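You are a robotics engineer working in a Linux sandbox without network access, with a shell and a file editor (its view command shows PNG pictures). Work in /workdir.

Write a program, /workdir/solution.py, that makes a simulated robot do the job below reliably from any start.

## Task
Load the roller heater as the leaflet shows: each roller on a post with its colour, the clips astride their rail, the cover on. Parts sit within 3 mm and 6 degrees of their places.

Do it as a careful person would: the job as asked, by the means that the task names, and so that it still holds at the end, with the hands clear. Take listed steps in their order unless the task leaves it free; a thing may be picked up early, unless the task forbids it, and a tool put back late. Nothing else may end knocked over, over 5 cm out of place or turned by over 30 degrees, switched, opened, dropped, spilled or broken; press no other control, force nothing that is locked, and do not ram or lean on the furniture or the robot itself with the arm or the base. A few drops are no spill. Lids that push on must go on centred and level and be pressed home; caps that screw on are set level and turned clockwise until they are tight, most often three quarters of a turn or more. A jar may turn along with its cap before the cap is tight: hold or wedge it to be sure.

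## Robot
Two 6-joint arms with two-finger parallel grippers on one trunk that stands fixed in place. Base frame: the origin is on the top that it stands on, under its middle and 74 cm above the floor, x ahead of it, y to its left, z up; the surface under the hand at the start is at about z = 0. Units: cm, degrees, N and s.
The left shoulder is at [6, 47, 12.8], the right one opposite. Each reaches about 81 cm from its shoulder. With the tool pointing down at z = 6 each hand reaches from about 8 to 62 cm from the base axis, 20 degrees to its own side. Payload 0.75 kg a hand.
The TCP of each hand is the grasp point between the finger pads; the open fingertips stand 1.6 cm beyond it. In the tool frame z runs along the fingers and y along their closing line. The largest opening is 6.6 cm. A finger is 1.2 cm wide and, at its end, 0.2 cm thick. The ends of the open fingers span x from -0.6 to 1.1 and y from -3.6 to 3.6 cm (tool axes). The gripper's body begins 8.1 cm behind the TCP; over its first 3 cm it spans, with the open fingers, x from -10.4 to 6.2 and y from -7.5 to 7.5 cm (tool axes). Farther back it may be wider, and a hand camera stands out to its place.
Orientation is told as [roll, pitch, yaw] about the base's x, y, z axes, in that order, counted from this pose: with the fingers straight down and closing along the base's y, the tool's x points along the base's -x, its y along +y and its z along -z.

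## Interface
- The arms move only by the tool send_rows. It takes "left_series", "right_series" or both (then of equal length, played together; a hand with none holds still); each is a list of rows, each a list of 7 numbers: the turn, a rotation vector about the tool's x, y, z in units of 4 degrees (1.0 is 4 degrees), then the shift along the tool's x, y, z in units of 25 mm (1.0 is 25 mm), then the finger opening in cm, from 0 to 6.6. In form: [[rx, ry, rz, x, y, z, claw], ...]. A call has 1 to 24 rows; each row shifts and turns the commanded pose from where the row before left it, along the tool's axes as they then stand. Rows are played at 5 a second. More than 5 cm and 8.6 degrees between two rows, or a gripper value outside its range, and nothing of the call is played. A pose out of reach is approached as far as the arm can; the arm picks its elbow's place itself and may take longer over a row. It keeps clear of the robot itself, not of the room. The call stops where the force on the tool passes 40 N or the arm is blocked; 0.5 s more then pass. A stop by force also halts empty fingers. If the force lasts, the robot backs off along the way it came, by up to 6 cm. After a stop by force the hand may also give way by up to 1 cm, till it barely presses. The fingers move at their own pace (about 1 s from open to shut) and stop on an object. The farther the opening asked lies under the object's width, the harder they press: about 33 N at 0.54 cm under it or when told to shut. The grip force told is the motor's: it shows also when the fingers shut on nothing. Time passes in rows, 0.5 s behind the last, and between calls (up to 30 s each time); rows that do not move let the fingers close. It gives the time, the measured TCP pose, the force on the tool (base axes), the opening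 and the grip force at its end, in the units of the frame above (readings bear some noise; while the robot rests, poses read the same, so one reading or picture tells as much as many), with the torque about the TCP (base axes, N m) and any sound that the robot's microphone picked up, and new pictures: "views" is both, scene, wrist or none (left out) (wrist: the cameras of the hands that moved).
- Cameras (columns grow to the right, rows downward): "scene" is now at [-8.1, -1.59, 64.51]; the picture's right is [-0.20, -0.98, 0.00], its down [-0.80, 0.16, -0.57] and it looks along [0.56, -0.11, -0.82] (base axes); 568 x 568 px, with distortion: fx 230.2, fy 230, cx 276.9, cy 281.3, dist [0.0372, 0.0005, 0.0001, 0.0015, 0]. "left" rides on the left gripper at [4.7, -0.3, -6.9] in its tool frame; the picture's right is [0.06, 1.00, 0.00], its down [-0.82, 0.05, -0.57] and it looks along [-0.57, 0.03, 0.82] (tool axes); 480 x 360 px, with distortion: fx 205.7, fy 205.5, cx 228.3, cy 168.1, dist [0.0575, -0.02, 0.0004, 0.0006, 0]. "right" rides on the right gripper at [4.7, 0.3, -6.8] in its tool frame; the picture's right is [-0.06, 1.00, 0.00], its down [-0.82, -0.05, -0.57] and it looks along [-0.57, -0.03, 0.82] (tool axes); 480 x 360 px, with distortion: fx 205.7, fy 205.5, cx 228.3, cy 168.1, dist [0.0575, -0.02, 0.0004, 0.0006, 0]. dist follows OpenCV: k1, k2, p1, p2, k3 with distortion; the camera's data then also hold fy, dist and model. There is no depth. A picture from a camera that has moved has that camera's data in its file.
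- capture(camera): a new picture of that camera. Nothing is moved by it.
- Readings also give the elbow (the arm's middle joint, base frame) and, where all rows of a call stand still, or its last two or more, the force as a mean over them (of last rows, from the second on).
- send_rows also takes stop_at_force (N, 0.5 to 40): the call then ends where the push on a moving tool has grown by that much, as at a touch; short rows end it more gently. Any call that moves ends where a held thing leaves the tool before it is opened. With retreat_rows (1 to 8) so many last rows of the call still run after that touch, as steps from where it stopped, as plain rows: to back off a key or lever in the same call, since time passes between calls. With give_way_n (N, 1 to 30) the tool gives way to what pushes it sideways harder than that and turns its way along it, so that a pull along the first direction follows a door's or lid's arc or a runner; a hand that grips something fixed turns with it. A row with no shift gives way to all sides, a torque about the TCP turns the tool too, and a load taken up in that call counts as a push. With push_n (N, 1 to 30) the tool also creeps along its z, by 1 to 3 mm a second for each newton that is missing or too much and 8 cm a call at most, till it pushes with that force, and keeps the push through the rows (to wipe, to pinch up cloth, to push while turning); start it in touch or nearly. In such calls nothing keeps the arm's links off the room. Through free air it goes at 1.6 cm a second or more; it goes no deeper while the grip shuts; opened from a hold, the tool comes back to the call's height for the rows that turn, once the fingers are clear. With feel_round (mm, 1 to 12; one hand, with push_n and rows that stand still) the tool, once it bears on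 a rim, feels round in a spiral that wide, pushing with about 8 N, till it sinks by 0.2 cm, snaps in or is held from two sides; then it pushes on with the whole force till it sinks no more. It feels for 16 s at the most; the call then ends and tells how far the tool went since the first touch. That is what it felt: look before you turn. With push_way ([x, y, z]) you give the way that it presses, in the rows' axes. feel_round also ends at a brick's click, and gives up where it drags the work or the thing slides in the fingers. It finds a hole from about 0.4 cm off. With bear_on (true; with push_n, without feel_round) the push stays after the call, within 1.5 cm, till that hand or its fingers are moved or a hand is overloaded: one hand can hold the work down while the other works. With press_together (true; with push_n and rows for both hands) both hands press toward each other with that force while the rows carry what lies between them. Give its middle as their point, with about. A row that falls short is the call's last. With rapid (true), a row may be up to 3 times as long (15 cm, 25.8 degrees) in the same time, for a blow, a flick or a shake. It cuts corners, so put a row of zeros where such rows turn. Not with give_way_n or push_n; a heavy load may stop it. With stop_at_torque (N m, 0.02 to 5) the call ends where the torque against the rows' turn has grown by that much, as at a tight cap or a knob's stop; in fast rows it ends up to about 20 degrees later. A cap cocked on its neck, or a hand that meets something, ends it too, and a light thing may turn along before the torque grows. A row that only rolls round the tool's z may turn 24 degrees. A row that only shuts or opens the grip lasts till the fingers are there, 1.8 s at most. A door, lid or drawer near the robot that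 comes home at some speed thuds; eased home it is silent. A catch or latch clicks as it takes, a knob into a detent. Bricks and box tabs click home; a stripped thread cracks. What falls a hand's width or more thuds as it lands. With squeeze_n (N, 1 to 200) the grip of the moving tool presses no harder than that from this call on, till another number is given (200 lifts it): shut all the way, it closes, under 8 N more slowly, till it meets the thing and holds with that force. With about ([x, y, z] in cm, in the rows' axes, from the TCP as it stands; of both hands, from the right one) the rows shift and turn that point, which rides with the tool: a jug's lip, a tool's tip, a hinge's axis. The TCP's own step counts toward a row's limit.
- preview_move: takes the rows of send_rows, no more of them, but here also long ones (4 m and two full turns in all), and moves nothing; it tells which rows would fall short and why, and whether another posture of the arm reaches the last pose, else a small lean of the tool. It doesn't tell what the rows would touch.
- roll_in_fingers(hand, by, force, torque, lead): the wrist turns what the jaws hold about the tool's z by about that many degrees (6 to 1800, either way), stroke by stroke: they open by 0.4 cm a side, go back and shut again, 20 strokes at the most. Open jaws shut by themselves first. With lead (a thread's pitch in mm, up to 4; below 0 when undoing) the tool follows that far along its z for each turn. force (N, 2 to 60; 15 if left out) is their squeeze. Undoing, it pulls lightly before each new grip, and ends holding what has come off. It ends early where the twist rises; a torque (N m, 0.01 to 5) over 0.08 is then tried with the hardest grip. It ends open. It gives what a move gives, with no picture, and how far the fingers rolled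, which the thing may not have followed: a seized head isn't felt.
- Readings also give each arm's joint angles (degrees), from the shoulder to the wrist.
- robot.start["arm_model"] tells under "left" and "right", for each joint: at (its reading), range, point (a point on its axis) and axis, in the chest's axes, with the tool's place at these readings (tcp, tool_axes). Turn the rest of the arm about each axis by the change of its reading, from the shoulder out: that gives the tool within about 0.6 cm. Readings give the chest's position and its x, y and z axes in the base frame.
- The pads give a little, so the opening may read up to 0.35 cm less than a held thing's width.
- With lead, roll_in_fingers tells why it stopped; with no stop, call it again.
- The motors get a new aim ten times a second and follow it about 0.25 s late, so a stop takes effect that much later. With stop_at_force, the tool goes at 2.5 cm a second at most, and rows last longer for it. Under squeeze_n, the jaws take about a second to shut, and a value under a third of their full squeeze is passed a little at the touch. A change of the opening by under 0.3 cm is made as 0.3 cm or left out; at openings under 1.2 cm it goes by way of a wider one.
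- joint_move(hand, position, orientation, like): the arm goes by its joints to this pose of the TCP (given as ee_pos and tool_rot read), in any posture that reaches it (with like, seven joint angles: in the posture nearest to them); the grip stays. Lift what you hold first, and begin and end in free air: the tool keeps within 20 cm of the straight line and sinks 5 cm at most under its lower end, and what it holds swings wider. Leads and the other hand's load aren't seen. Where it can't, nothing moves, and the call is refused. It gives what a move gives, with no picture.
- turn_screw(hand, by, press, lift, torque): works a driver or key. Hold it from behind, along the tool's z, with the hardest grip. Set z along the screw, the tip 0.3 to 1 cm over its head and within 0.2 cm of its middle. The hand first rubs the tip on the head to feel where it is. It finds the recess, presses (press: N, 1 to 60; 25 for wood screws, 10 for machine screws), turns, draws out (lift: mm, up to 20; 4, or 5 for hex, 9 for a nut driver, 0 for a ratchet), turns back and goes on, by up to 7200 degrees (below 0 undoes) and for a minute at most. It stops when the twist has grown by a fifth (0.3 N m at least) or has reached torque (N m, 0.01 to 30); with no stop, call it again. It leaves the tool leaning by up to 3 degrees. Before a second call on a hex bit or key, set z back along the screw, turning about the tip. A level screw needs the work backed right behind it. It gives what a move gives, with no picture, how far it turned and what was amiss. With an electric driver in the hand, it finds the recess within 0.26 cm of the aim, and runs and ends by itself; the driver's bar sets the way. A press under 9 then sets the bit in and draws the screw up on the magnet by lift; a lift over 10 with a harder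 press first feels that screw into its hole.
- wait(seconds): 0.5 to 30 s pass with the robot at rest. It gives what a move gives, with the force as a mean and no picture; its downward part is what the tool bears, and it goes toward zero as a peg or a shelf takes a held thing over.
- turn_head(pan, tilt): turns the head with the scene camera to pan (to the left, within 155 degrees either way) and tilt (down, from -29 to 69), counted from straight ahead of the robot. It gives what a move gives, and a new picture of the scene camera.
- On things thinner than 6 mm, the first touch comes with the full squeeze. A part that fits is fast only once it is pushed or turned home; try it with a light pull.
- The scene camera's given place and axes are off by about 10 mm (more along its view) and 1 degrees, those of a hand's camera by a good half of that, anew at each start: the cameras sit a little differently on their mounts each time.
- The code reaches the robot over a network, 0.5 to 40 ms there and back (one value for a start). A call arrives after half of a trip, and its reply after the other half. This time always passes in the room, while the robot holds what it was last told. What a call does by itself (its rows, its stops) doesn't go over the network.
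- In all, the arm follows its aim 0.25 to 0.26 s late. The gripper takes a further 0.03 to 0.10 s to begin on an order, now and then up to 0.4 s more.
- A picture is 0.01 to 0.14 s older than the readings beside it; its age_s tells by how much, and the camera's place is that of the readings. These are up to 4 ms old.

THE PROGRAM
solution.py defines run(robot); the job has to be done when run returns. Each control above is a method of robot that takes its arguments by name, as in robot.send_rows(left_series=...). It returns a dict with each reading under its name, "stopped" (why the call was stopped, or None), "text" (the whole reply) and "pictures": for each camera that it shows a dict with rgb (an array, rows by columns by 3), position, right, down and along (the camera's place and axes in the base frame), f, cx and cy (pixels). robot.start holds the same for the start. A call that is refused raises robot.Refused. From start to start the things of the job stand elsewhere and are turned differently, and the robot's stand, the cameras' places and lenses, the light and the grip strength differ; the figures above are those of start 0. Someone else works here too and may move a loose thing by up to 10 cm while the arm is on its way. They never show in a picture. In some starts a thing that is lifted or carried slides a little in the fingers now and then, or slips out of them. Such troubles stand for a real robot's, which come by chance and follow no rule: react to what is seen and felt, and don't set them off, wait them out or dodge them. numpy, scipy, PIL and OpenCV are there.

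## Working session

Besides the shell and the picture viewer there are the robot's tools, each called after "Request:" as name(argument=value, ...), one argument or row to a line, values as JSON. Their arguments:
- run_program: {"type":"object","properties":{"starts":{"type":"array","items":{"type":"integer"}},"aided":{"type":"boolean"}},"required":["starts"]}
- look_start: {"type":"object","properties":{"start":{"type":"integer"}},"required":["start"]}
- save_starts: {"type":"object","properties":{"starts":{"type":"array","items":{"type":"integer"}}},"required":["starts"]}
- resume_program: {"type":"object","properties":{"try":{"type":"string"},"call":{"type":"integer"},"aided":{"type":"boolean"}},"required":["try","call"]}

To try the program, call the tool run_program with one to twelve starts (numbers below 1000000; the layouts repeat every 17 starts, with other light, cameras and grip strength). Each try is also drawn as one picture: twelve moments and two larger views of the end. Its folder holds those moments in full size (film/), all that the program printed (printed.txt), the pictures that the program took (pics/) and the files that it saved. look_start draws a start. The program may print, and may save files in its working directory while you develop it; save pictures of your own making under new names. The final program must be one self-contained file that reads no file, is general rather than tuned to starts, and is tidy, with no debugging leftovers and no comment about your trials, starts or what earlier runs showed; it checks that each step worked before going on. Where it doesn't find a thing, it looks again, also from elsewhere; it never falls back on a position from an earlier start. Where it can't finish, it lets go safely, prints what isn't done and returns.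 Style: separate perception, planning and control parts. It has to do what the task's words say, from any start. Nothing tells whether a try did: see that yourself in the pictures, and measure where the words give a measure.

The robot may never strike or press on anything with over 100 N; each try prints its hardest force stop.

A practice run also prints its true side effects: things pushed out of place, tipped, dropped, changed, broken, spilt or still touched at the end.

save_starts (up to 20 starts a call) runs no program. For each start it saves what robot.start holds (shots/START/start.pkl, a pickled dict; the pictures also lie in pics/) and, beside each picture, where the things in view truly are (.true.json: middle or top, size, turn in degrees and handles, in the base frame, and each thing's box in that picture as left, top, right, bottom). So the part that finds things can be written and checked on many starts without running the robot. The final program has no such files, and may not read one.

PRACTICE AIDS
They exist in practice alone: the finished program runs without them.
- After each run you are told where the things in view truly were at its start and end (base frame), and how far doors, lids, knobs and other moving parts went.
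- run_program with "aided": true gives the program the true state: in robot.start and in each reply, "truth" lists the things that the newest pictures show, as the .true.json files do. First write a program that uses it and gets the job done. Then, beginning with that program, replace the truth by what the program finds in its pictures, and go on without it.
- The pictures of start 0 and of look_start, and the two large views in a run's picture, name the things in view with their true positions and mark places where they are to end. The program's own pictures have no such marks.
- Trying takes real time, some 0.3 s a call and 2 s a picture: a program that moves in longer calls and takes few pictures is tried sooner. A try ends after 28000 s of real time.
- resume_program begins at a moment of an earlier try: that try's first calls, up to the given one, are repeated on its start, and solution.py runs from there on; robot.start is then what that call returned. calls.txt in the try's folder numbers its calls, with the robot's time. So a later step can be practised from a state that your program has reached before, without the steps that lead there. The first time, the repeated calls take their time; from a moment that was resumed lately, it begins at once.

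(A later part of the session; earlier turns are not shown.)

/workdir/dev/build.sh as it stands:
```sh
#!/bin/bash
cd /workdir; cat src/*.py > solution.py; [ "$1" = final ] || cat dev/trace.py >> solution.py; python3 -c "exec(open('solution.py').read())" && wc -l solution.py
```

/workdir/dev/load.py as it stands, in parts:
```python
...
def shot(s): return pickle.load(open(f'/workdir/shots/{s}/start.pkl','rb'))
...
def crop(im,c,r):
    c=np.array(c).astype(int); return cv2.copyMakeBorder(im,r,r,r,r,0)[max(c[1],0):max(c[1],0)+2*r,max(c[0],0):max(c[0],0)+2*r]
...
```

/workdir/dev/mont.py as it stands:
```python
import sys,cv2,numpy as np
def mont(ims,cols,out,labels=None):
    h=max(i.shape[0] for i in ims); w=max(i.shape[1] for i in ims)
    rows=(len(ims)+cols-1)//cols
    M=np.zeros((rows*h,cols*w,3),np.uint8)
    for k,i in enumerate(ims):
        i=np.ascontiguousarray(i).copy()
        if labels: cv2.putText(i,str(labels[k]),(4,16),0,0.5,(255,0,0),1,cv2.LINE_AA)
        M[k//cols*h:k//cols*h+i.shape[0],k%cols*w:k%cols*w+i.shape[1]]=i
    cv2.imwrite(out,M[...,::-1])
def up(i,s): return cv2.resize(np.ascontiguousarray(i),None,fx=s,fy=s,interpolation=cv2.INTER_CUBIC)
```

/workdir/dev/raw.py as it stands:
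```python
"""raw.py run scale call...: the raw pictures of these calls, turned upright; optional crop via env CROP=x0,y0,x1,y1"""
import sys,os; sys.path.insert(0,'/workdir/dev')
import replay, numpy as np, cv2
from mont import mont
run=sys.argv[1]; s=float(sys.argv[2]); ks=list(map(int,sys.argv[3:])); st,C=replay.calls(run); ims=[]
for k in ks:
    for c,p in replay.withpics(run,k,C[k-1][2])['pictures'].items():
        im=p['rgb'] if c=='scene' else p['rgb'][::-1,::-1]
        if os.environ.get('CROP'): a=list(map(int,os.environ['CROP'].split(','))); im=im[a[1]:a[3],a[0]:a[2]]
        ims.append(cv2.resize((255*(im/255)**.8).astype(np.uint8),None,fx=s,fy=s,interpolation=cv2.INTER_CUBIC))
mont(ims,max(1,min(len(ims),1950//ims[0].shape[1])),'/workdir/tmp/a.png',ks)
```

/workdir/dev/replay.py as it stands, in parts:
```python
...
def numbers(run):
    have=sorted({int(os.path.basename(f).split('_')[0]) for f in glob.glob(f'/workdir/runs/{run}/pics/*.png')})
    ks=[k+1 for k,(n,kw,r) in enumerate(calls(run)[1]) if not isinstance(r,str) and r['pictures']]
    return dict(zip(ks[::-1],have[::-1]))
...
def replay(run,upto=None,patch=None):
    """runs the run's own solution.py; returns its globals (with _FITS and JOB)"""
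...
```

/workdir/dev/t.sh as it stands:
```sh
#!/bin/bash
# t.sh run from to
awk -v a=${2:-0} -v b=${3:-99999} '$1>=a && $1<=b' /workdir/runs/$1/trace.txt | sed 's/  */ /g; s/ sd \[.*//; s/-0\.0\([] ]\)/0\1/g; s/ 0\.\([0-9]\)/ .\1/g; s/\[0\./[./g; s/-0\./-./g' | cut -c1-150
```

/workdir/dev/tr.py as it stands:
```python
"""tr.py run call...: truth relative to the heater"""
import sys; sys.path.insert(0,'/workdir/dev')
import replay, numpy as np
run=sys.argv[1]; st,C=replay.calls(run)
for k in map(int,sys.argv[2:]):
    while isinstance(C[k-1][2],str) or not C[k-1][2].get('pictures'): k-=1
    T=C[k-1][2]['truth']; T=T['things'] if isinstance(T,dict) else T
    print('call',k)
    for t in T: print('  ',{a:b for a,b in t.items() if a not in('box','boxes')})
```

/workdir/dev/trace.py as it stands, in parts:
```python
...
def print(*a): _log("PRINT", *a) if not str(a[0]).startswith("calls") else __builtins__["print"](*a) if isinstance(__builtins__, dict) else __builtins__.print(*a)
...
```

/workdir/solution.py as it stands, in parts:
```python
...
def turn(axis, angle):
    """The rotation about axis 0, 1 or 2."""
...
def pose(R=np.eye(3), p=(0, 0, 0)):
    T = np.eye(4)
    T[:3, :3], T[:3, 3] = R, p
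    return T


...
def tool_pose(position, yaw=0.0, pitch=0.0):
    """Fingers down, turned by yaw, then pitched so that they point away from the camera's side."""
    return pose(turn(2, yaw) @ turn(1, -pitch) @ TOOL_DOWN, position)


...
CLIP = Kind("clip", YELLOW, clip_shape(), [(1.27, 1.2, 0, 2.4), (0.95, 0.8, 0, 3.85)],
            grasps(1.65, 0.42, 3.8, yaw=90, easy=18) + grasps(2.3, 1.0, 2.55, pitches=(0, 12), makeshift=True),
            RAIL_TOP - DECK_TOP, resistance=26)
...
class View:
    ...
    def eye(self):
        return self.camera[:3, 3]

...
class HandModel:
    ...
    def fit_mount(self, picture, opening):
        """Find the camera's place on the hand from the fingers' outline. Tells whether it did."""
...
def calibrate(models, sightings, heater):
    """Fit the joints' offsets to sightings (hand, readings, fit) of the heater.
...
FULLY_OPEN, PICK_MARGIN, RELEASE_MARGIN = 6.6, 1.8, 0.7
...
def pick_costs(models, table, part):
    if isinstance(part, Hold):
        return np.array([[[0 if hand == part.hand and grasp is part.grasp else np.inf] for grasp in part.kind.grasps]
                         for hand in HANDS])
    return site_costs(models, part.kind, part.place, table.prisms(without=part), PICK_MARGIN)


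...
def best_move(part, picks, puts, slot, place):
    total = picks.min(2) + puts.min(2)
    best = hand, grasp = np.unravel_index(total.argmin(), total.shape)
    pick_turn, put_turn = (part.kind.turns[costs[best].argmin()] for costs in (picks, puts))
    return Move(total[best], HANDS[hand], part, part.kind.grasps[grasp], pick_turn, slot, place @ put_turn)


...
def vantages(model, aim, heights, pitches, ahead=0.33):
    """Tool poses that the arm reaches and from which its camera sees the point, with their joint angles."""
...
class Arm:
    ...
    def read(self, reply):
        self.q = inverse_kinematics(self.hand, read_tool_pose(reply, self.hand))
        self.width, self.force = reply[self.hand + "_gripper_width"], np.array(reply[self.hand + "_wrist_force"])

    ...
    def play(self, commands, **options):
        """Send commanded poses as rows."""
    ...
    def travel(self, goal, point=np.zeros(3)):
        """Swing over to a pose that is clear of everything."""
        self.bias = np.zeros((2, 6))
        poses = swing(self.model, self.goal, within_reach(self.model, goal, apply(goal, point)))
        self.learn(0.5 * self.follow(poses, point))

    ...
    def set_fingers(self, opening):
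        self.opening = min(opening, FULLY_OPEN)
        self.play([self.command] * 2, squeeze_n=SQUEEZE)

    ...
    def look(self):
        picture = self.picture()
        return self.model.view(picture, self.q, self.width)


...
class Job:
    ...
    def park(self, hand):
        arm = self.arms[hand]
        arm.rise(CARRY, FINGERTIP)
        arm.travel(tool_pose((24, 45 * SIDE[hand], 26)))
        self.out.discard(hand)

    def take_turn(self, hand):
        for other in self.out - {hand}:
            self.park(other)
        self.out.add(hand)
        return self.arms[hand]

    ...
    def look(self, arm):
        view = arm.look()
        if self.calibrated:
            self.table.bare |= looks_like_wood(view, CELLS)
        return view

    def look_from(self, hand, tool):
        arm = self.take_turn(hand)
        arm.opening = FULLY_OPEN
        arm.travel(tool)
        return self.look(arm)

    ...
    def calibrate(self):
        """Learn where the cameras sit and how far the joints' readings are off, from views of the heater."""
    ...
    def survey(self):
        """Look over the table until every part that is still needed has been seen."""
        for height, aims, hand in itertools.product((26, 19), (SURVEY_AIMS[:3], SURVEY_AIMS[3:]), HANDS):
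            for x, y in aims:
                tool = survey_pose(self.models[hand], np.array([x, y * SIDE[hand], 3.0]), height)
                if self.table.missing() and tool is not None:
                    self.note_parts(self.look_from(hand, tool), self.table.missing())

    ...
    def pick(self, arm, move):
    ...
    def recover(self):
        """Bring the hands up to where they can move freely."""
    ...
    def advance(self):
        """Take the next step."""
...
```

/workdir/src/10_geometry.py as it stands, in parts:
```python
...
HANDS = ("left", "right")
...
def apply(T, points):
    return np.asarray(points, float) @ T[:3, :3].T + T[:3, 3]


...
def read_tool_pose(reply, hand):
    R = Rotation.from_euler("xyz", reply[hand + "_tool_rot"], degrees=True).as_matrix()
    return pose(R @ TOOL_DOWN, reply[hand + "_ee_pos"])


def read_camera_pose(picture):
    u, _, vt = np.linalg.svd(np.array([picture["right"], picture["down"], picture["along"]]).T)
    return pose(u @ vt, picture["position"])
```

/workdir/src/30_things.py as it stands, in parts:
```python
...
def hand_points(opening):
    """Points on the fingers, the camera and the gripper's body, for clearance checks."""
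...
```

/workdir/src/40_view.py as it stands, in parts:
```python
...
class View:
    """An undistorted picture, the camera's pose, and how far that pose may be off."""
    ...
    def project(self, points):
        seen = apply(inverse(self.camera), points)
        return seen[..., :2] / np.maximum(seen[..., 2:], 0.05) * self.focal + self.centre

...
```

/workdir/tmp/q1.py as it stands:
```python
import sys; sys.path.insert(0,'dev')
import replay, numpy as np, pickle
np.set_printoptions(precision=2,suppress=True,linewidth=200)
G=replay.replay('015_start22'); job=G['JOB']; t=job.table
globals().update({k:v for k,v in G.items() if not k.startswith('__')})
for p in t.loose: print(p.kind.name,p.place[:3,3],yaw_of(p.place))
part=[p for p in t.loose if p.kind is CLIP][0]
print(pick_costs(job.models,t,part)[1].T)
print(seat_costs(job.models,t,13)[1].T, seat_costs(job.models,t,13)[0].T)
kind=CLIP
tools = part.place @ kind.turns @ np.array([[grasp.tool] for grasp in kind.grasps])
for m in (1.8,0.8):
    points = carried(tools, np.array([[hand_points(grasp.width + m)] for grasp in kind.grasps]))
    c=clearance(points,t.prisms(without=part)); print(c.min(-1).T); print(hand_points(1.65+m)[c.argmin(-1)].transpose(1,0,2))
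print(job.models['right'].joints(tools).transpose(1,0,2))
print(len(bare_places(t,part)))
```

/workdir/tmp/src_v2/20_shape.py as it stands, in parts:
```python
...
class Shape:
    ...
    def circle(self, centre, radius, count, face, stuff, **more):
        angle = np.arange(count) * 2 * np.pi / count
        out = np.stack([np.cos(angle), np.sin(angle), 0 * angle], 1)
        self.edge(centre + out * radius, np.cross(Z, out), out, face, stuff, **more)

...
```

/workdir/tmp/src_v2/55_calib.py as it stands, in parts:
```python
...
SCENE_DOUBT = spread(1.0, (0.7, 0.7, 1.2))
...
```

```bash
cd /workdir && sed -i 's/^globals().update.*/globals().update({k:v for k,v in G.items() if not k.startswith("__") and k!="print"})/' tmp/q1.py && python3 tmp/q1.py;  dev/t.sh 015_start22 | grep -E 'standing c|find clip'; python3 dev/tr.py 015_start22 5 385 | grep -E 'call|clip|cover' | cut -c1-200
```

```text
cover [ 42.17 -31.27   0.73] 89.03268616819487
clip [ 32.05 -28.42  -0.02] -47.78248045349268
[[inf inf inf inf inf inf]
 [inf inf inf inf inf inf]]
[[1.79 1.96  inf  inf  inf  inf]
 [0.95 0.89 1.37 2.36  inf  inf]] [[0.94 1.2  1.75 3.03  inf  inf]
 [1.54 1.52 2.01 3.01  inf  inf]]
[[-1.24 -0.91 -0.57 -0.34 -1.66 -1.24]
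 [-0.99 -1.25 -1.58 -1.98 -1.55 -2.09]]
[[[-1.8  -3.78 -2.65]
  [-1.8  -3.78 -2.65]
  [-1.8  -3.78 -2.65]
  [-2.21 -4.27 -3.75]
  [-2.21  4.27 -3.75]
  [-2.21  4.27 -3.75]]

 [[ 1.84  4.27 -3.75]
  [ 1.84  4.27 -3.75]
  [ 1.84  4.27 -3.75]
  [ 1.84  4.27 -3.75]
  [ 1.84 -4.27 -3.75]
  [ 1.84 -4.27 -3.75]]]
[[-0.99 -0.68 -0.46 -0.13 -1.66 -1.11]
 [-0.85 -1.25 -1.58 -1.98 -1.19 -1.84]]
[[[-2.21 -3.77 -3.75]
  [-2.21 -3.77 -3.75]
  [-2.21 -3.77 -3.75]
  [-2.21 -3.77 -3.75]
  [-2.21  3.77 -3.75]
  [-2.21  3.77 -3.75]]

 [[ 1.84  3.77 -3.75]
  [ 1.84  3.77 -3.75]
  [ 1.84  3.77 -3.75]
  [ 1.84  3.77 -3.75]
  [ 1.84 -3.77 -3.75]
  [ 1.84 -3.77 -3.75]]]
[[[  33.6     4.13  122.53    5.38   52.16   -9.46]
  [  32.92   -0.22  128.6     7.04   42.54  -11.34]
  [  32.11   -4.03  134.63    9.91   32.5   -14.54]
  [  31.16   -7.11  140.58   15.92   22.04  -21.  ]
  [  33.38    4.09  124.2     5.06   49.92   80.51]
  [  41.25    4.19  125.04  -10.54   50.1    98.26]]

 [[  34.36    3.06  123.96    4.29   51.46  171.97]
  [  34.88    7.73  117.9     3.43   60.82  172.88]
  [  35.32   12.68  111.91    2.81   69.85  173.46]
  [  35.68   17.83  106.01    2.32   78.58  173.84]
  [  34.57    4.77  123.28    4.64   51.04  -98.03]
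  [  27.02    6.44  121.92   18.8    54.4  -114.14]]]
560
 31 standing cover 107/158 s0.85 at [42.17 -31.27 .73] yaw 89.0 tilt .7 d
 38 standing clip 138/165 s0.88 at [23.46 -22.00 .21] yaw -36.1 tilt .0 d
 38 standing clip 133/166 s0.81 at [32.05 -28.42 -.02] yaw -47.8 tilt .2 d
 40 standing clip 91/167 s0.78 at [23.45 -22.11 .16] yaw -33.4 tilt .2 d
 40 standing clip 86/157 s0.59 at [26.27 -35.05 .09] yaw 88.1 tilt .1 d
 40 standing clip 102/163 s0.72 at [26.13 -41.12 -.24] yaw -91.1 tilt .2 d
 386 find clip 119/155 s0.67 at [23.44 -21.83 .22] yaw -33.8 tilt .1 d [0 .1 2.3][-.12 .13 .02]
 393 find clip 108/144 s0.72 at [23.22 -21.88 .46] yaw -34.1 tilt .1 d [.1 0 -.3][-.15 -.17 .24]
 432 find clip 111/138 s0.84 at [26.22 -41.00 -.17] yaw -89.7 tilt .2 d [0 .2 1.4][-.12 .09 .06]
 439 find clip 100/138 s0.91 at [26.02 -40.88 .29] yaw -91.7 tilt .2 d [-.1 -.2 -2.0][-.12 -.20 .46]
 477 find clip 117/140 s0.77 at [26.24 -34.98 -.11] yaw 89.5 tilt .2 d [.0 -.2 1.4][.07 .03 -.20]
 484 find clip 108/139 s0.90 at [26.14 -34.90 .27] yaw 88.6 tilt .2 d [-.1 .1 -.9][.08 .11 .38]
call 5
   {'name': 'roller clip', 'centre': [23.6, -21.7, 2.5], 'size': [2.5, 2.4, 3.8], 'yaw': 146.0, 'tilt': 0, 'foot_top_z': [0.6, 4.4]}
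   {'name': 'roller clip', 'centre': [32.0, -28.0, 2.5], 'size': [2.5, 2.4, 3.8], 'yaw': 133.0, 'tilt': 0, 'foot_top_z': [0.6, 4.4]}
   {'name': 'roller clip', 'centre': [26.4, -34.5, 2.5], 'size': [2.5, 2.4, 3.8], 'yaw': -91.0, 'tilt': 0, 'foot_top_z': [0.6, 4.4]}
   {'name': 'roller clip', 'centre': [26.3, -40.5, 2.5], 'size': [2.5, 2.4, 3.8], 'yaw': -91.0, 'tilt': 0, 'foot_top_z': [0.6, 4.4]}
   {'name': 'clear roller cover', 'centre': [43.0, -31.9, 5.7], 'size': [26.6, 14.6, 10.2], 'yaw': -91.0, 'tilt': 0, 'foot_top_z': [0.6, 10.8]}
call 383
   {'name': 'roller clip', 'centre': [23.6, -21.7, 2.5], 'size': [2.5, 2.4, 3.8], 'yaw': 146.0, 'tilt': 0, 'foot_top_z': [0.6, 4.4]}
   {'name': 'roller clip', 'centre': [32.0, -28.0, 2.5], 'size': [2.5, 2.4, 3.8], 'yaw': 133.0, 'tilt': 0, 'foot_top_z': [0.6, 4.4]}
   {'name': 'roller clip', 'centre': [26.4, -34.5, 2.5], 'size': [2.5, 2.4, 3.8], 'yaw': -91.0, 'tilt': 0, 'foot_top_z': [0.6, 4.4]}
   {'name': 'roller clip', 'centre': [26.3, -40.5, 2.5], 'size': [2.5, 2.4, 3.8], 'yaw': -91.0, 'tilt': 0, 'foot_top_z': [0.6, 4.4]}
   {'name': 'clear roller cover', 'centre': [43.0, -31.9, 5.7], 'size': [26.6, 14.6, 10.2], 'yaw': -91.0, 'tilt': 0, 'foot_top_z': [0.6, 10.8]}
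```

```bash
cd /workdir && dev/t.sh 015_start30 166 220 | grep -v ' go ' | head -50; python3 dev/raw.py 015_start30 2 166 173; python3 dev/tr.py 015_start30 166 | cut -c1-200
```

```text
 166 standing large purple roller 107/109 s0.93 at [46.75 32.94 .27] yaw .0 tilt .0 d
 166 standing large purple roller 62/109 s0.69 at [43.41 -15.45 .51] yaw .0 tilt .2 d
 166 PLAN ('right', 'large purple roller', '[43.4 -15.5 .5]', 'grasp', 1, 'slot', 2, '[-.2 3.5 5.0]', 'cost .9')
 166 PARK
 167 PICK
 169 find large purple roller NONE
 169 SETBACK a large purple roller is not where it was
 169 PRINT a large purple roller is not where it was
 169 RECOVER
 170 SURVEY
 170 PARK
 173 standing large purple roller 106/109 s0.94 at [46.76 32.96 .22] yaw 0 tilt .1 d
 173 standing large purple roller 61/109 s0.68 at [43.43 -15.40 .51] yaw .0 tilt .2 d
 173 PLAN ('right', 'large purple roller', '[43.4 -15.4 .5]', 'grasp', 1, 'slot', 2, '[-.2 3.5 5.0]', 'cost .9')
 173 PARK
 174 PICK
 176 find large purple roller NONE
 176 SETBACK a large purple roller is not where it was
 176 PRINT a large purple roller is not where it was
 176 RECOVER
 176 SURVEY
 176 PARK
 179 standing large purple roller 107/109 s0.93 at [46.77 32.93 .26] yaw .0 tilt .0 d
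 179 standing large purple roller 59/109 s0.69 at [43.39 -15.43 .52] yaw .0 tilt .3 d
 179 standing large purple roller 57/113 s0.62 at [37.63 -12.10 .69] yaw .0 tilt .3 d
 179 PLAN ('right', 'large purple roller', '[43.4 -15.4 .5]', 'grasp', 0, 'slot', 2, '[-.2 3.5 5.0]', 'cost 1.0')
 179 PARK
 180 PICK
 182 find large purple roller NONE
 182 SETBACK a large purple roller is not where it was
 182 PRINT a large purple roller is not where it was
 182 PARK
 183 END t 269.9 cpu 14
call 166
   {'name': 'roller heater', 'centre': [32.7, 0.8, 4.8], 'size': [27.0, 15.0, 9.6], 'yaw': 148.0, 'tilt': 0, 'foot_top_z': [0.0, 9.6]}
   {'name': 'large roller', 'centre': [46.1, 33.2, 3.7], 'size': [3.7, 3.7, 6.2], 'yaw': -39.0, 'tilt': 0, 'foot_top_z': [0.6, 6.8]}
   {'name': 'large roller', 'centre': [39.4, -7.7, 8.1], 'size': [3.7, 3.7, 6.2], 'yaw': -128.0, 'tilt': 0, 'foot_top_z': [5.0, 11.2]}
   {'name': 'large roller', 'centre': [30.1, 23.5, 2.4], 'size': [3.7, 3.7, 6.2], 'yaw': -27.0, 'tilt': 90, 'foot_top_z': [0.0, 4.9]}
   {'name': 'large roller', 'centre': [35.3, -4.9, 8.1], 'size': [3.7, 3.7, 6.2], 'yaw': -88.0, 'tilt': 0, 'foot_top_z': [5.0, 11.2]}
   {'name': 'medium roller', 'centre': [49.4, 26.3, 3.7], 'size': [2.9, 2.9, 6.2], 'yaw': 44.0, 'tilt': 0, 'foot_top_z': [0.6, 6.8]}
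   {'name': 'medium roller', 'centre': [35.8, 37.0, 3.7], 'size': [2.9, 2.9, 6.2], 'yaw': -90.0, 'tilt': 0, 'foot_top_z': [0.6, 6.8]}
   {'name': 'medium roller', 'centre': [24.3, 18.0, 3.7], 'size': [2.9, 2.9, 6.2], 'yaw': -179.0, 'tilt': 0, 'foot_top_z': [0.6, 6.8]}
   {'name': 'small roller', 'centre': [40.8, 40.3, 3.7], 'size': [2.3, 2.3, 6.2], 'yaw': -95.0, 'tilt': 0, 'foot_top_z': [0.6, 6.8]}
   {'name': 'small roller', 'centre': [47.0, 18.6, 3.7], 'size': [2.3, 2.3, 6.2], 'yaw': 167.0, 'tilt': 0, 'foot_top_z': [0.6, 6.8]}
   {'name': 'small roller', 'centre': [23.3, 26.2, 3.7], 'size': [2.3, 2.3, 6.2], 'yaw': -173.0, 'tilt': 0, 'foot_top_z': [0.6, 6.8]}
   {'name': 'roller clip', 'centre': [25.7, -26.4, 2.5], 'size': [2.5, 2.4, 3.8], 'yaw': -2.0, 'tilt': 0, 'foot_top_z': [0.6, 4.4]}
   {'name': 'roller clip', 'centre': [33.3, -21.5, 2.5], 'size': [2.5, 2.4, 3.8], 'yaw': 4.0, 'tilt': 0, 'foot_top_z': [0.6, 4.4]}
   {'name': 'roller clip', 'centre': [26.9, -33.9, 2.5], 'size': [2.5, 2.4, 3.8], 'yaw': -94.0, 'tilt': 0, 'foot_top_z': [0.6, 4.4]}
   {'name': 'roller clip', 'centre': [23.9, -42.9, 2.5], 'size': [2.5, 2.4, 3.8], 'yaw': -45.0, 'tilt': 0, 'foot_top_z': [0.6, 4.4]}
   {'name': 'clear roller cover', 'centre': [43.4, -32.5, 5.7], 'size': [26.6, 14.6, 10.2], 'yaw': -90.0, 'tilt': 0, 'foot_top_z': [0.6, 10.8]}
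```

View /workdir/tmp/a.png

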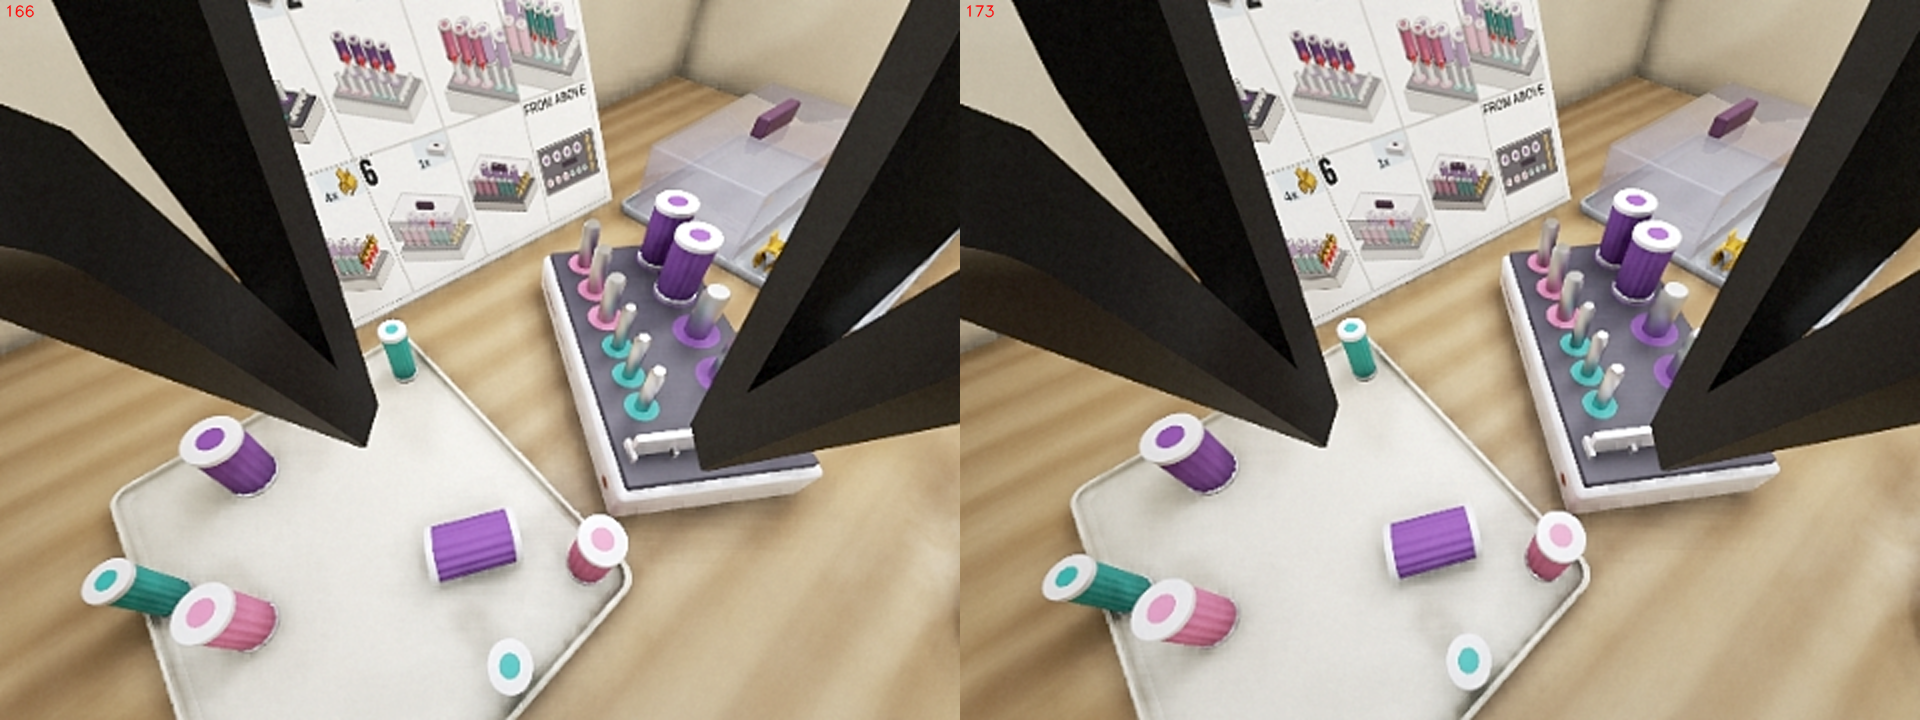

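```bash
cd /workdir && cat > tmp/h1.py <<'E'
import sys; sys.path.insert(0,'dev')
from load import *
ims=[]
for s in (0,3,5):
    r=shot(s); p=r['pictures']['scene']; v=View(p,read_camera_pose(p),SCENE_DOUBT)
    for h in HANDS:
        T=read_tool_pose(r,h); S=5
        im=cv2.resize((255*(v.rgb/255)**.45).astype(np.uint8),None,fx=S,fy=S,interpolation=cv2.INTER_CUBIC)
        P=hand_points(6.6)
        for q,px in zip(P,(v.project(apply(T,P))+.5)*S):
            cv2.circle(im,tuple(px.astype(int)),3,(255,0,0) if q[0]<-10 else (0,255,0) if q[0]>3.2 else (0,128,255),-1)
        c=(v.project(apply(T,[0,0,-8]))+.5)*S
        ims.append(crop(im,c,310))
mont(ims,3,'tmp/a.png',list(range(6)))
E
python3 tmp/h1.py
```

```text
(no output)
```

View /workdir/tmp/a.png

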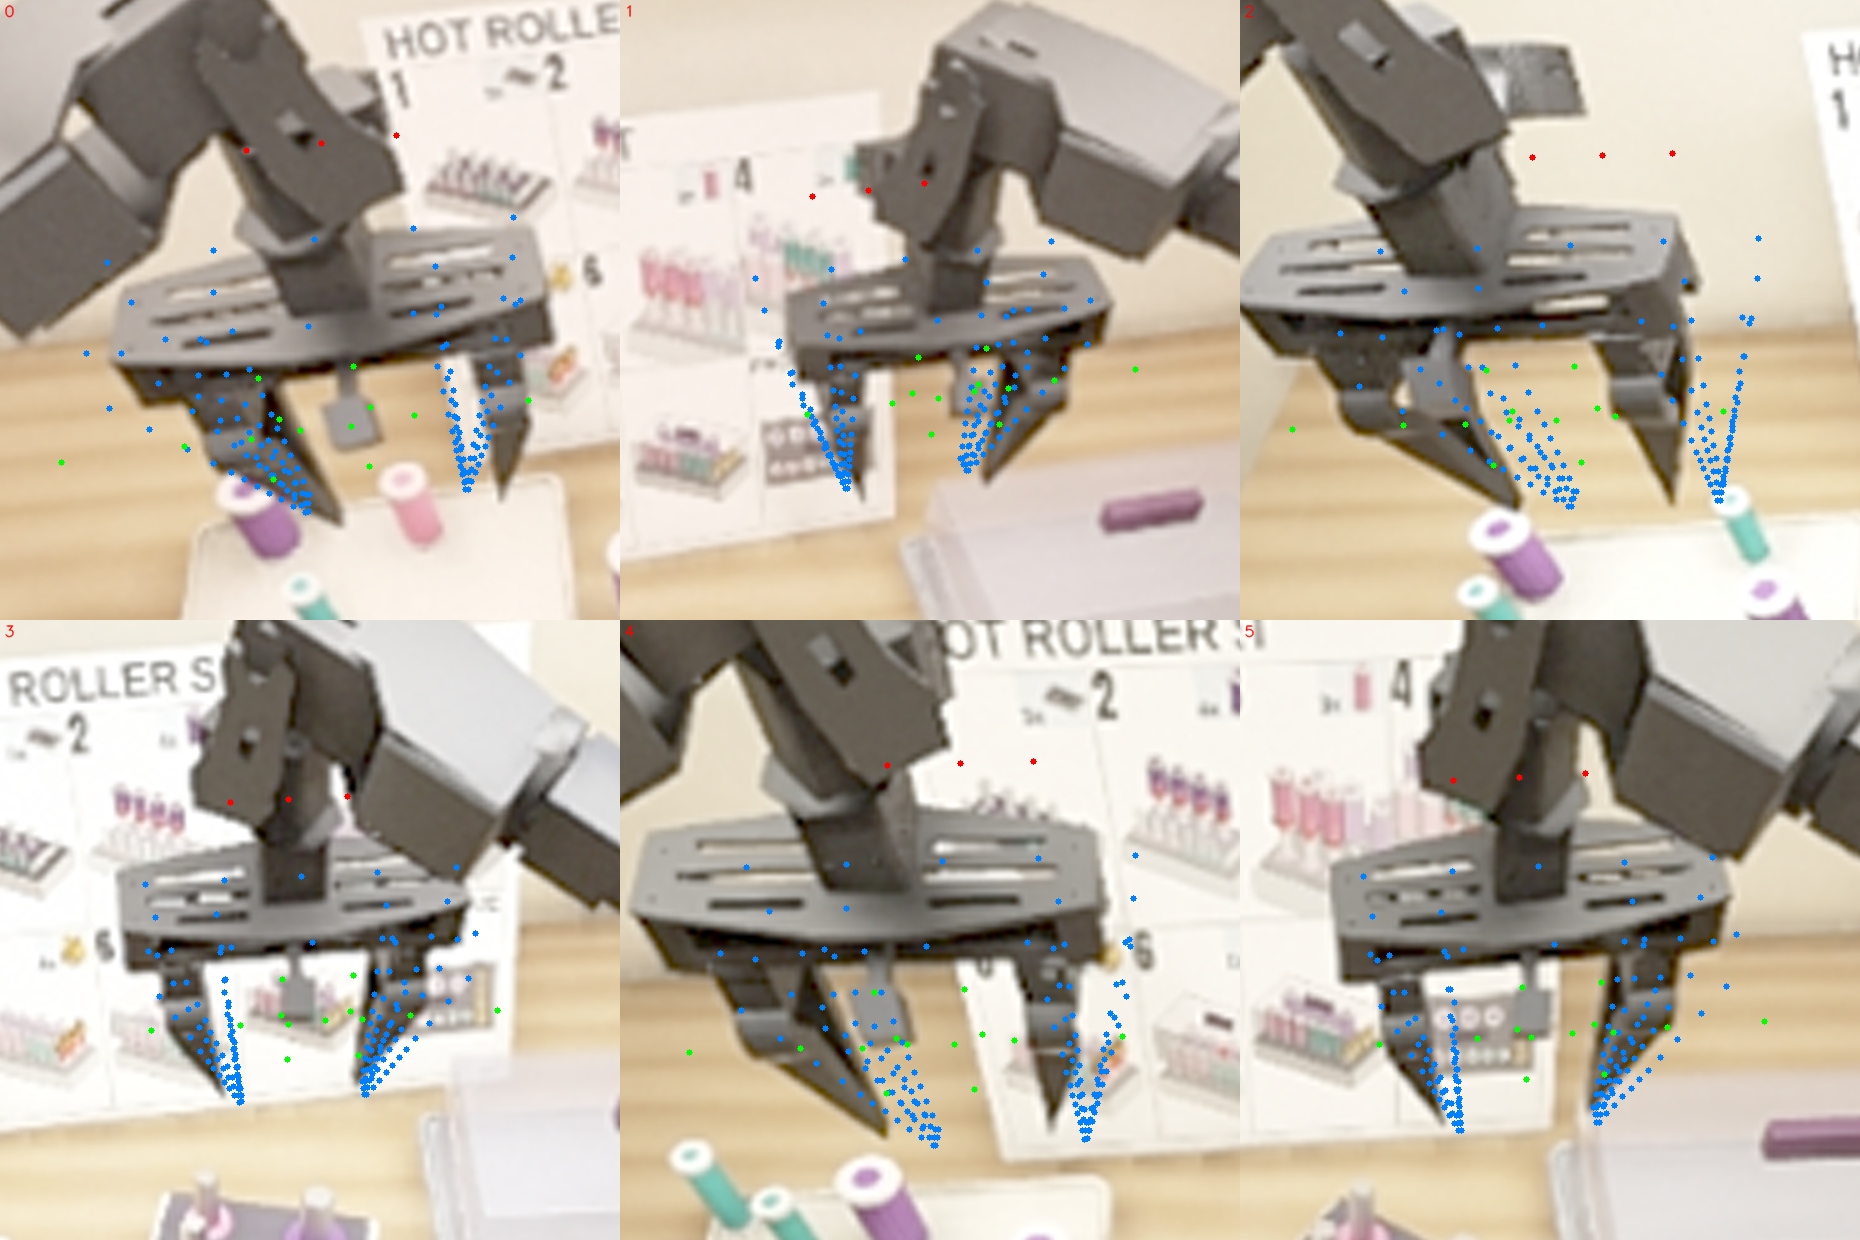

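```bash
cd /workdir && cp -r src tmp/src_v3 && cat > dev/e9.py <<'E'

def _experiment(self):
    for hand, arm in self.arms.items():
        arm.model.fit_mount(self.robot.start["pictures"][hand], arm.width)
    self.calibrate(); self.survey()
    R, L = self.take_turn('right'), self.arms['left']
    R.opening = 3.0
    R.travel(tool_pose((28, -22, 18)))
    L.opening = FULLY_OPEN
    L.travel(tool_pose((28, 10, 24), -90, 45)); self.look(L)
    R.travel(tool_pose((28, -22, 18), 90)); self.look(L)
    self.out = set(HANDS)
    for kind, hand, tilt in ((LARGE,'left',(0,12)), (MEDIUM,'left',(0,0)), (SMALL,'left',(10,0)), (CLIP,'right',(0,0)), (CLIP,'right',(0,25)), (CLIP,'right',(25,0)), (CLIP,'right',(10,10))):
        try:
            moves = []
            for part in [p for p in self.table.loose if p.kind is kind]:
                c = pick_costs(self.models, self.table, part); c[1 - HANDS.index(hand)] = np.inf
                moves.append(best_move(part, c, np.zeros_like(c), None, np.eye(4)))
            move = min(moves, key=lambda m: m.cost)
            arm = self.take_turn(hand)
            self.pick(arm, move)
            if any(tilt): arm.travel(arm.goal @ pose(turn(0, tilt[0]) @ turn(1, tilt[1])))
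            self.table.hold = None
            arm.set_fingers(arm.width + 1.0)
            arm.opening = FULLY_OPEN
            arm.play([arm.command] * 5)
            self.look(arm)
        except Setback:
            self.recover()
    for hand, aims in (('right', ((22,-28),(28,-42),(30,-22))), ('left', ((28,22),(40,30),(34,38)))):
        for x, y in aims:
            tools, q = vantages(self.models[hand], np.array([x, y, 1.5]), (15,), (0, 15))
            order = np.argsort(q[:, 5])
            for k in order[[0, len(order) // 2, -1]]:
                self.look_from(hand, tools[k])
    self.table.loaded = frozenset(range(15))
    self.advance_marker()
    self.park('left')
Job.run = _experiment
Job.advance = lambda s: None
Job.advance_marker = lambda s: s.advance()
E
dev/build.sh && cat dev/e9.py >> solution.py && python3 -c "exec(open('solution.py').read())"
```

```text
1645 solution.py
```

Request:
run_program(
  starts=[35],
  aided=true,
)

```text
start 35: the program ran to its end; ended at 356 s after 219 calls; force stops 0; side effects: none; picture: runs/016_start35/film.png
truly, at the start (base frame, cm): roller heater middle [21.5, -6.7, 4.8], turned 179.0 degrees; large roller middle [36.7, 34.7, 3.7], turned 126.0 degrees; large roller middle [34.8, 16.0, 3.7], turned -90.0 degrees; large roller middle [24.4, 24.4, 3.7], turned -171.0 degrees; large roller middle [21.3, 31.5, 3.7], turned -90.0 degrees; medium roller middle [41.2, 20.2, 3.7], turned -139.0 degrees; medium roller middle [30.8, 32.0, 3.7], turned -90.0 degrees; medium roller middle [23.7, 17.9, 3.7], turned 125.0 degrees; small roller middle [39.6, 14.7, 3.7], turned -39.0 degrees; small roller middle [37.8, 26.1, 3.7], turned 30.0 degrees; small roller middle [22.7, 9.3, 3.1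], turned 76.0 degrees; roller clip middle [20.2, -31.0, 2.5], turned -142.0 degrees; roller clip middle [25.6, -35.8, 2.5], turned -45.0 degrees; roller clip middle [21.8, -40.5, 2.5], turned -90.0 degrees; roller clip middle [21.8, -46.5, 2.5], turned -90.0 degrees; clear roller cover middle [38.4, -37.5, 5.7], turned -90.0 degrees
truly, at the end (base frame, cm): roller heater middle [21.5, -6.7, 4.8], turned 179.0 degrees; large roller middle [36.7, 34.7, 3.7], turned 126.0 degrees; large roller middle [34.8, 16.0, 3.7], turned -90.0 degrees; large roller middle [24.4, 24.4, 3.7], turned -171.0 degrees; large roller middle [18.2, 35.3, 2.9], turned -146.0 degrees; medium roller middle [41.2, 20.2, 3.7], turned -139.0 degrees; medium roller middle [30.8, 32.0, 3.7], turned -90.0 degrees; medium roller middle [23.6, 17.9, 3.7], turned 126.0 degrees; small roller middle [39.6, 14.7, 3.7], turned -39.0 degrees; small roller middle [37.8, 26.1, 3.7], turned 30.0 degrees; small roller middle [17.9, 6.9, 1.1], turned 116.0 degrees; roller clip middle [20.2, -31.3, 2.5], turned -139.0 degrees; roller clip middle [25.8, -39.9, 1.8], turned 90.0 degrees; roller clip middle [23.2, -45.0, 2.5], turned -116.0 degrees; roller clip middle [18.5, -46.5, 2.8], turned -95.0 degrees; clear roller cover middle [38.4, -37.5, 5.7], turned -90.0 degrees
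calls 219 |
```

```bash
cd /workdir; dev/t.sh 016_start35 | grep -v ' go ' | tail -42 | cut -c1-110; python3 dev/tr.py 016_start35 200 218 | cut -c1-200; python3 - <<'E'
import sys; sys.path.insert(0,'/workdir/dev')
import replay
print(sorted(replay.numbers('016_start35')))
E
```

```text
 45 standing clip 102/177 s0.68 at [20.46 -31.60 .27] yaw 32.7 tilt .1 d
 45 PARK
 51 PARK
 52 PICK
 54 find large purple roller 69/78 s0.88 at [21.47 31.66 .16] yaw 0 tilt .1 d [.1 -.1 0][.17 .18 .17]
 60 find large purple roller 64/80 s0.87 at [21.43 31.61 .35] yaw 0 tilt .3 d [-.3 -.2 0][-.04 -.05 .19]
 65 fingers .0 -> 3.52
 68 fingers 4.52 -> 4.52
 70 PICK
 72 find medium pink roller 69/79 s0.94 at [23.86 18.04 .42] yaw .0 tilt .2 d [-.1 .1 .0][.03 -.11 -.06]
 78 find medium pink roller 74/93 s0.93 at [23.86 18.05 .60] yaw .0 tilt .5 d [-.4 -.2 0][-.00 .01 .18]
 83 fingers .0 -> 2.72
 85 fingers 3.72 -> 3.72
 87 PICK
 89 find small green roller 78/80 s0.84 at [22.95 9.34 -.19] yaw .0 tilt .7 d [-.7 -.2 0][.12 -.04 -.08]
 95 find small green roller 96/101 s0.87 at [22.88 9.36 -.08] yaw .0 tilt .7 d [-.7 -.3 0][-.08 .03 .11]
 100 fingers .0 -> 2.16
 103 fingers 3.16 -> 3.16
 105 PARK
 106 PICK
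 108 find clip 135/170 s0.79 at [20.42 -30.84 .16] yaw 38.7 tilt .3 d [.2 -.3 .4][-.06 -.31 .13]
 115 find clip 116/133 s0.81 at [20.38 -30.91 .45] yaw 38.6 tilt .6 d [.5 -.2 -.1][-.08 -.03 .28]
 119 fingers .0 -> 2.32
 121 fingers 3.32 -> 3.32
 123 PICK
 125 find clip 124/151 s0.70 at [22.04 -46.43 .00] yaw -87.2 tilt .1 d [.1 .1 3.2][-.01 .15 -.37]
 132 find clip 106/138 s0.89 at [21.90 -46.50 .44] yaw -90.1 tilt .1 d [.1 0 -2.9][.06 -.14 .44]
 136 fingers .0 -> 1.6
 139 fingers 2.6 -> 2.58
 141 PICK
 143 find clip 121/150 s0.68 at [22.01 -40.45 .04] yaw -87.7 tilt .1 d [0 .1 3.1][.11 .12 -.16]
 150 find clip 103/137 s0.88 at [21.94 -40.50 .47] yaw -90.0 tilt .2 d [.2 .0 -2.3][.04 -.08 .43]
 154 fingers .0 -> 1.56
 157 fingers 2.56 -> 2.56
 159 PICK
 161 find clip 133/160 s0.77 at [25.77 -35.77 .21] yaw -45.1 tilt .1 d [.1 -.1 13.1][-.41 .20 -.05]
 168 find clip 115/140 s0.86 at [25.76 -35.83 .54] yaw -45.6 tilt .2 d [.2 0 -.5][.04 -.06 .33]
 172 fingers .0 -> 1.58
 175 fingers 2.58 -> 2.58
 196 PARK
 218 PARK
 219 END t 356.3 cpu 10
call 200
   {'name': 'roller heater', 'centre': [21.5, -6.7, 4.8], 'size': [27.0, 15.0, 9.6], 'yaw': 179.0, 'tilt': 0, 'foot_top_z': [0.0, 9.6]}
   {'name': 'large roller', 'centre': [36.7, 34.7, 3.7], 'size': [3.7, 3.7, 6.2], 'yaw': 126.0, 'tilt': 0, 'foot_top_z': [0.6, 6.8]}
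   {'name': 'large roller', 'centre': [34.8, 16.0, 3.7], 'size': [3.7, 3.7, 6.2], 'yaw': -90.0, 'tilt': 0, 'foot_top_z': [0.6, 6.8]}
   {'name': 'large roller', 'centre': [24.4, 24.4, 3.7], 'size': [3.7, 3.7, 6.2], 'yaw': -171.0, 'tilt': 0, 'foot_top_z': [0.6, 6.8]}
   {'name': 'large roller', 'centre': [18.2, 35.3, 2.9], 'size': [3.7, 3.7, 6.2], 'yaw': -146.0, 'tilt': 81, 'foot_top_z': [-0.2, 6.0]}
   {'name': 'medium roller', 'centre': [41.2, 20.2, 3.7], 'size': [2.9, 2.9, 6.2], 'yaw': -139.0, 'tilt': 0, 'foot_top_z': [0.6, 6.8]}
   {'name': 'medium roller', 'centre': [30.8, 32.0, 3.7], 'size': [2.9, 2.9, 6.2], 'yaw': -90.0, 'tilt': 0, 'foot_top_z': [0.6, 6.8]}
   {'name': 'medium roller', 'centre': [23.6, 17.9, 3.7], 'size': [2.9, 2.9, 6.2], 'yaw': 126.0, 'tilt': 0, 'foot_top_z': [0.6, 6.8]}
   {'name': 'small roller', 'centre': [39.6, 14.7, 3.7], 'size': [2.3, 2.3, 6.2], 'yaw': -39.0, 'tilt': 0, 'foot_top_z': [0.6, 6.8]}
   {'name': 'small roller', 'centre': [37.8, 26.1, 3.7], 'size': [2.3, 2.3, 6.2], 'yaw': 30.0, 'tilt': 0, 'foot_top_z': [0.6, 6.8]}
   {'name': 'small roller', 'centre': [17.9, 6.9, 1.1], 'size': [2.3, 2.3, 6.2], 'yaw': 116.0, 'tilt': 90, 'foot_top_z': [-0.5, 2.8]}
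   {'name': 'roller clip', 'centre': [20.2, -31.3, 2.5], 'size': [2.5, 2.4, 3.8], 'yaw': -139.0, 'tilt': 0, 'foot_top_z': [0.6, 4.4]}
   {'name': 'roller clip', 'centre': [25.8, -39.9, 1.8], 'size': [2.5, 2.4, 3.8], 'yaw': 90.0, 'tilt': 98, 'foot_top_z': [0.3, 3.3]}
   {'name': 'roller clip', 'centre': [23.2, -45.0, 2.5], 'size': [2.5, 2.4, 3.8], 'yaw': -116.0, 'tilt': 43, 'foot_top_z': [0.3, 4.7]}
   {'name': 'roller clip', 'centre': [18.5, -46.5, 2.8], 'size': [2.5, 2.4, 3.8], 'yaw': -95.0, 'tilt': 20, 'foot_top_z': [0.6, 5.0]}
   {'name': 'clear roller cover', 'centre': [38.4, -37.5, 5.7], 'size': [26.6, 14.6, 10.2], 'yaw': -90.0, 'tilt': 0, 'foot_top_z': [0.6, 10.8]}
call 218
   {'name': 'roller heater', 'centre': [21.5, -6.7, 4.8], 'size': [27.0, 15.0, 9.6], 'yaw': 179.0, 'tilt': 0, 'foot_top_z': [0.0, 9.6]}
   {'name': 'large roller', 'centre': [36.7, 34.7, 3.7], 'size': [3.7, 3.7, 6.2], 'yaw': 126.0, 'tilt': 0, 'foot_top_z': [0.6, 6.8]}
   {'name': 'large roller', 'centre': [34.8, 16.0, 3.7], 'size': [3.7, 3.7, 6.2], 'yaw': -90.0, 'tilt': 0, 'foot_top_z': [0.6, 6.8]}
   {'name': 'large roller', 'centre': [24.4, 24.4, 3.7], 'size': [3.7, 3.7, 6.2], 'yaw': -171.0, 'tilt': 0, 'foot_top_z': [0.6, 6.8]}
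   {'name': 'large roller', 'centre': [18.2, 35.3, 2.9], 'size': [3.7, 3.7, 6.2], 'yaw': -146.0, 'tilt': 81, 'foot_top_z': [-0.2, 6.0]}
   {'name': 'medium roller', 'centre': [41.2, 20.2, 3.7], 'size': [2.9, 2.9, 6.2], 'yaw': -139.0, 'tilt': 0, 'foot_top_z': [0.6, 6.8]}
   {'name': 'medium roller', 'centre': [30.8, 32.0, 3.7], 'size': [2.9, 2.9, 6.2], 'yaw': -90.0, 'tilt': 0, 'foot_top_z': [0.6, 6.8]}
   {'name': 'medium roller', 'centre': [23.6, 17.9, 3.7], 'size': [2.9, 2.9, 6.2], 'yaw': 126.0, 'tilt': 0, 'foot_top_z': [0.6, 6.8]}
   {'name': 'small roller', 'centre': [39.6, 14.7, 3.7], 'size': [2.3, 2.3, 6.2], 'yaw': -39.0, 'tilt': 0, 'foot_top_z': [0.6, 6.8]}
   {'name': 'small roller', 'centre': [37.8, 26.1, 3.7], 'size': [2.3, 2.3, 6.2], 'yaw': 30.0, 'tilt': 0, 'foot_top_z': [0.6, 6.8]}
   {'name': 'small roller', 'centre': [17.9, 6.9, 1.1], 'size': [2.3, 2.3, 6.2], 'yaw': 116.0, 'tilt': 90, 'foot_top_z': [-0.5, 2.8]}
   {'name': 'roller clip', 'centre': [20.2, -31.3, 2.5], 'size': [2.5, 2.4, 3.8], 'yaw': -139.0, 'tilt': 0, 'foot_top_z': [0.6, 4.4]}
   {'name': 'roller clip', 'centre': [25.8, -39.9, 1.8], 'size': [2.5, 2.4, 3.8], 'yaw': 90.0, 'tilt': 98, 'foot_top_z': [0.3, 3.3]}
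   {'name': 'roller clip', 'centre': [23.2, -45.0, 2.5], 'size': [2.5, 2.4, 3.8], 'yaw': -116.0, 'tilt': 43, 'foot_top_z': [0.3, 4.7]}
   {'name': 'roller clip', 'centre': [18.5, -46.5, 2.8], 'size': [2.5, 2.4, 3.8], 'yaw': -95.0, 'tilt': 20, 'foot_top_z': [0.6, 5.0]}
   {'name': 'clear roller cover', 'centre': [38.4, -37.5, 5.7], 'size': [26.6, 14.6, 10.2], 'yaw': -90.0, 'tilt': 0, 'foot_top_z': [0.6, 10.8]}
[3, 5, 7, 9, 11, 13, 15, 18, 20, 22, 24, 26, 28, 31, 33, 35, 38, 40, 42, 45, 49, 51, 54, 60, 70, 72, 78, 87, 89, 95, 105, 108, 115, 123, 125, 132, 141, 143, 150, 159, 161, 168, 177, 179, 181, 183, 185, 187, 189, 192, 194, 196, 200, 202, 204, 207, 209, 211, 214, 216, 218]
```

```bash
cd /workdir && python3 dev/raw.py 016_start35 1.33 177 179 181 183 185 187 189 192 194; cp tmp/a.png tmp/b.png; python3 dev/raw.py 016_start35 1.33 196 200 202 204 207 209 70 105 218
```

```text
(no output)
```

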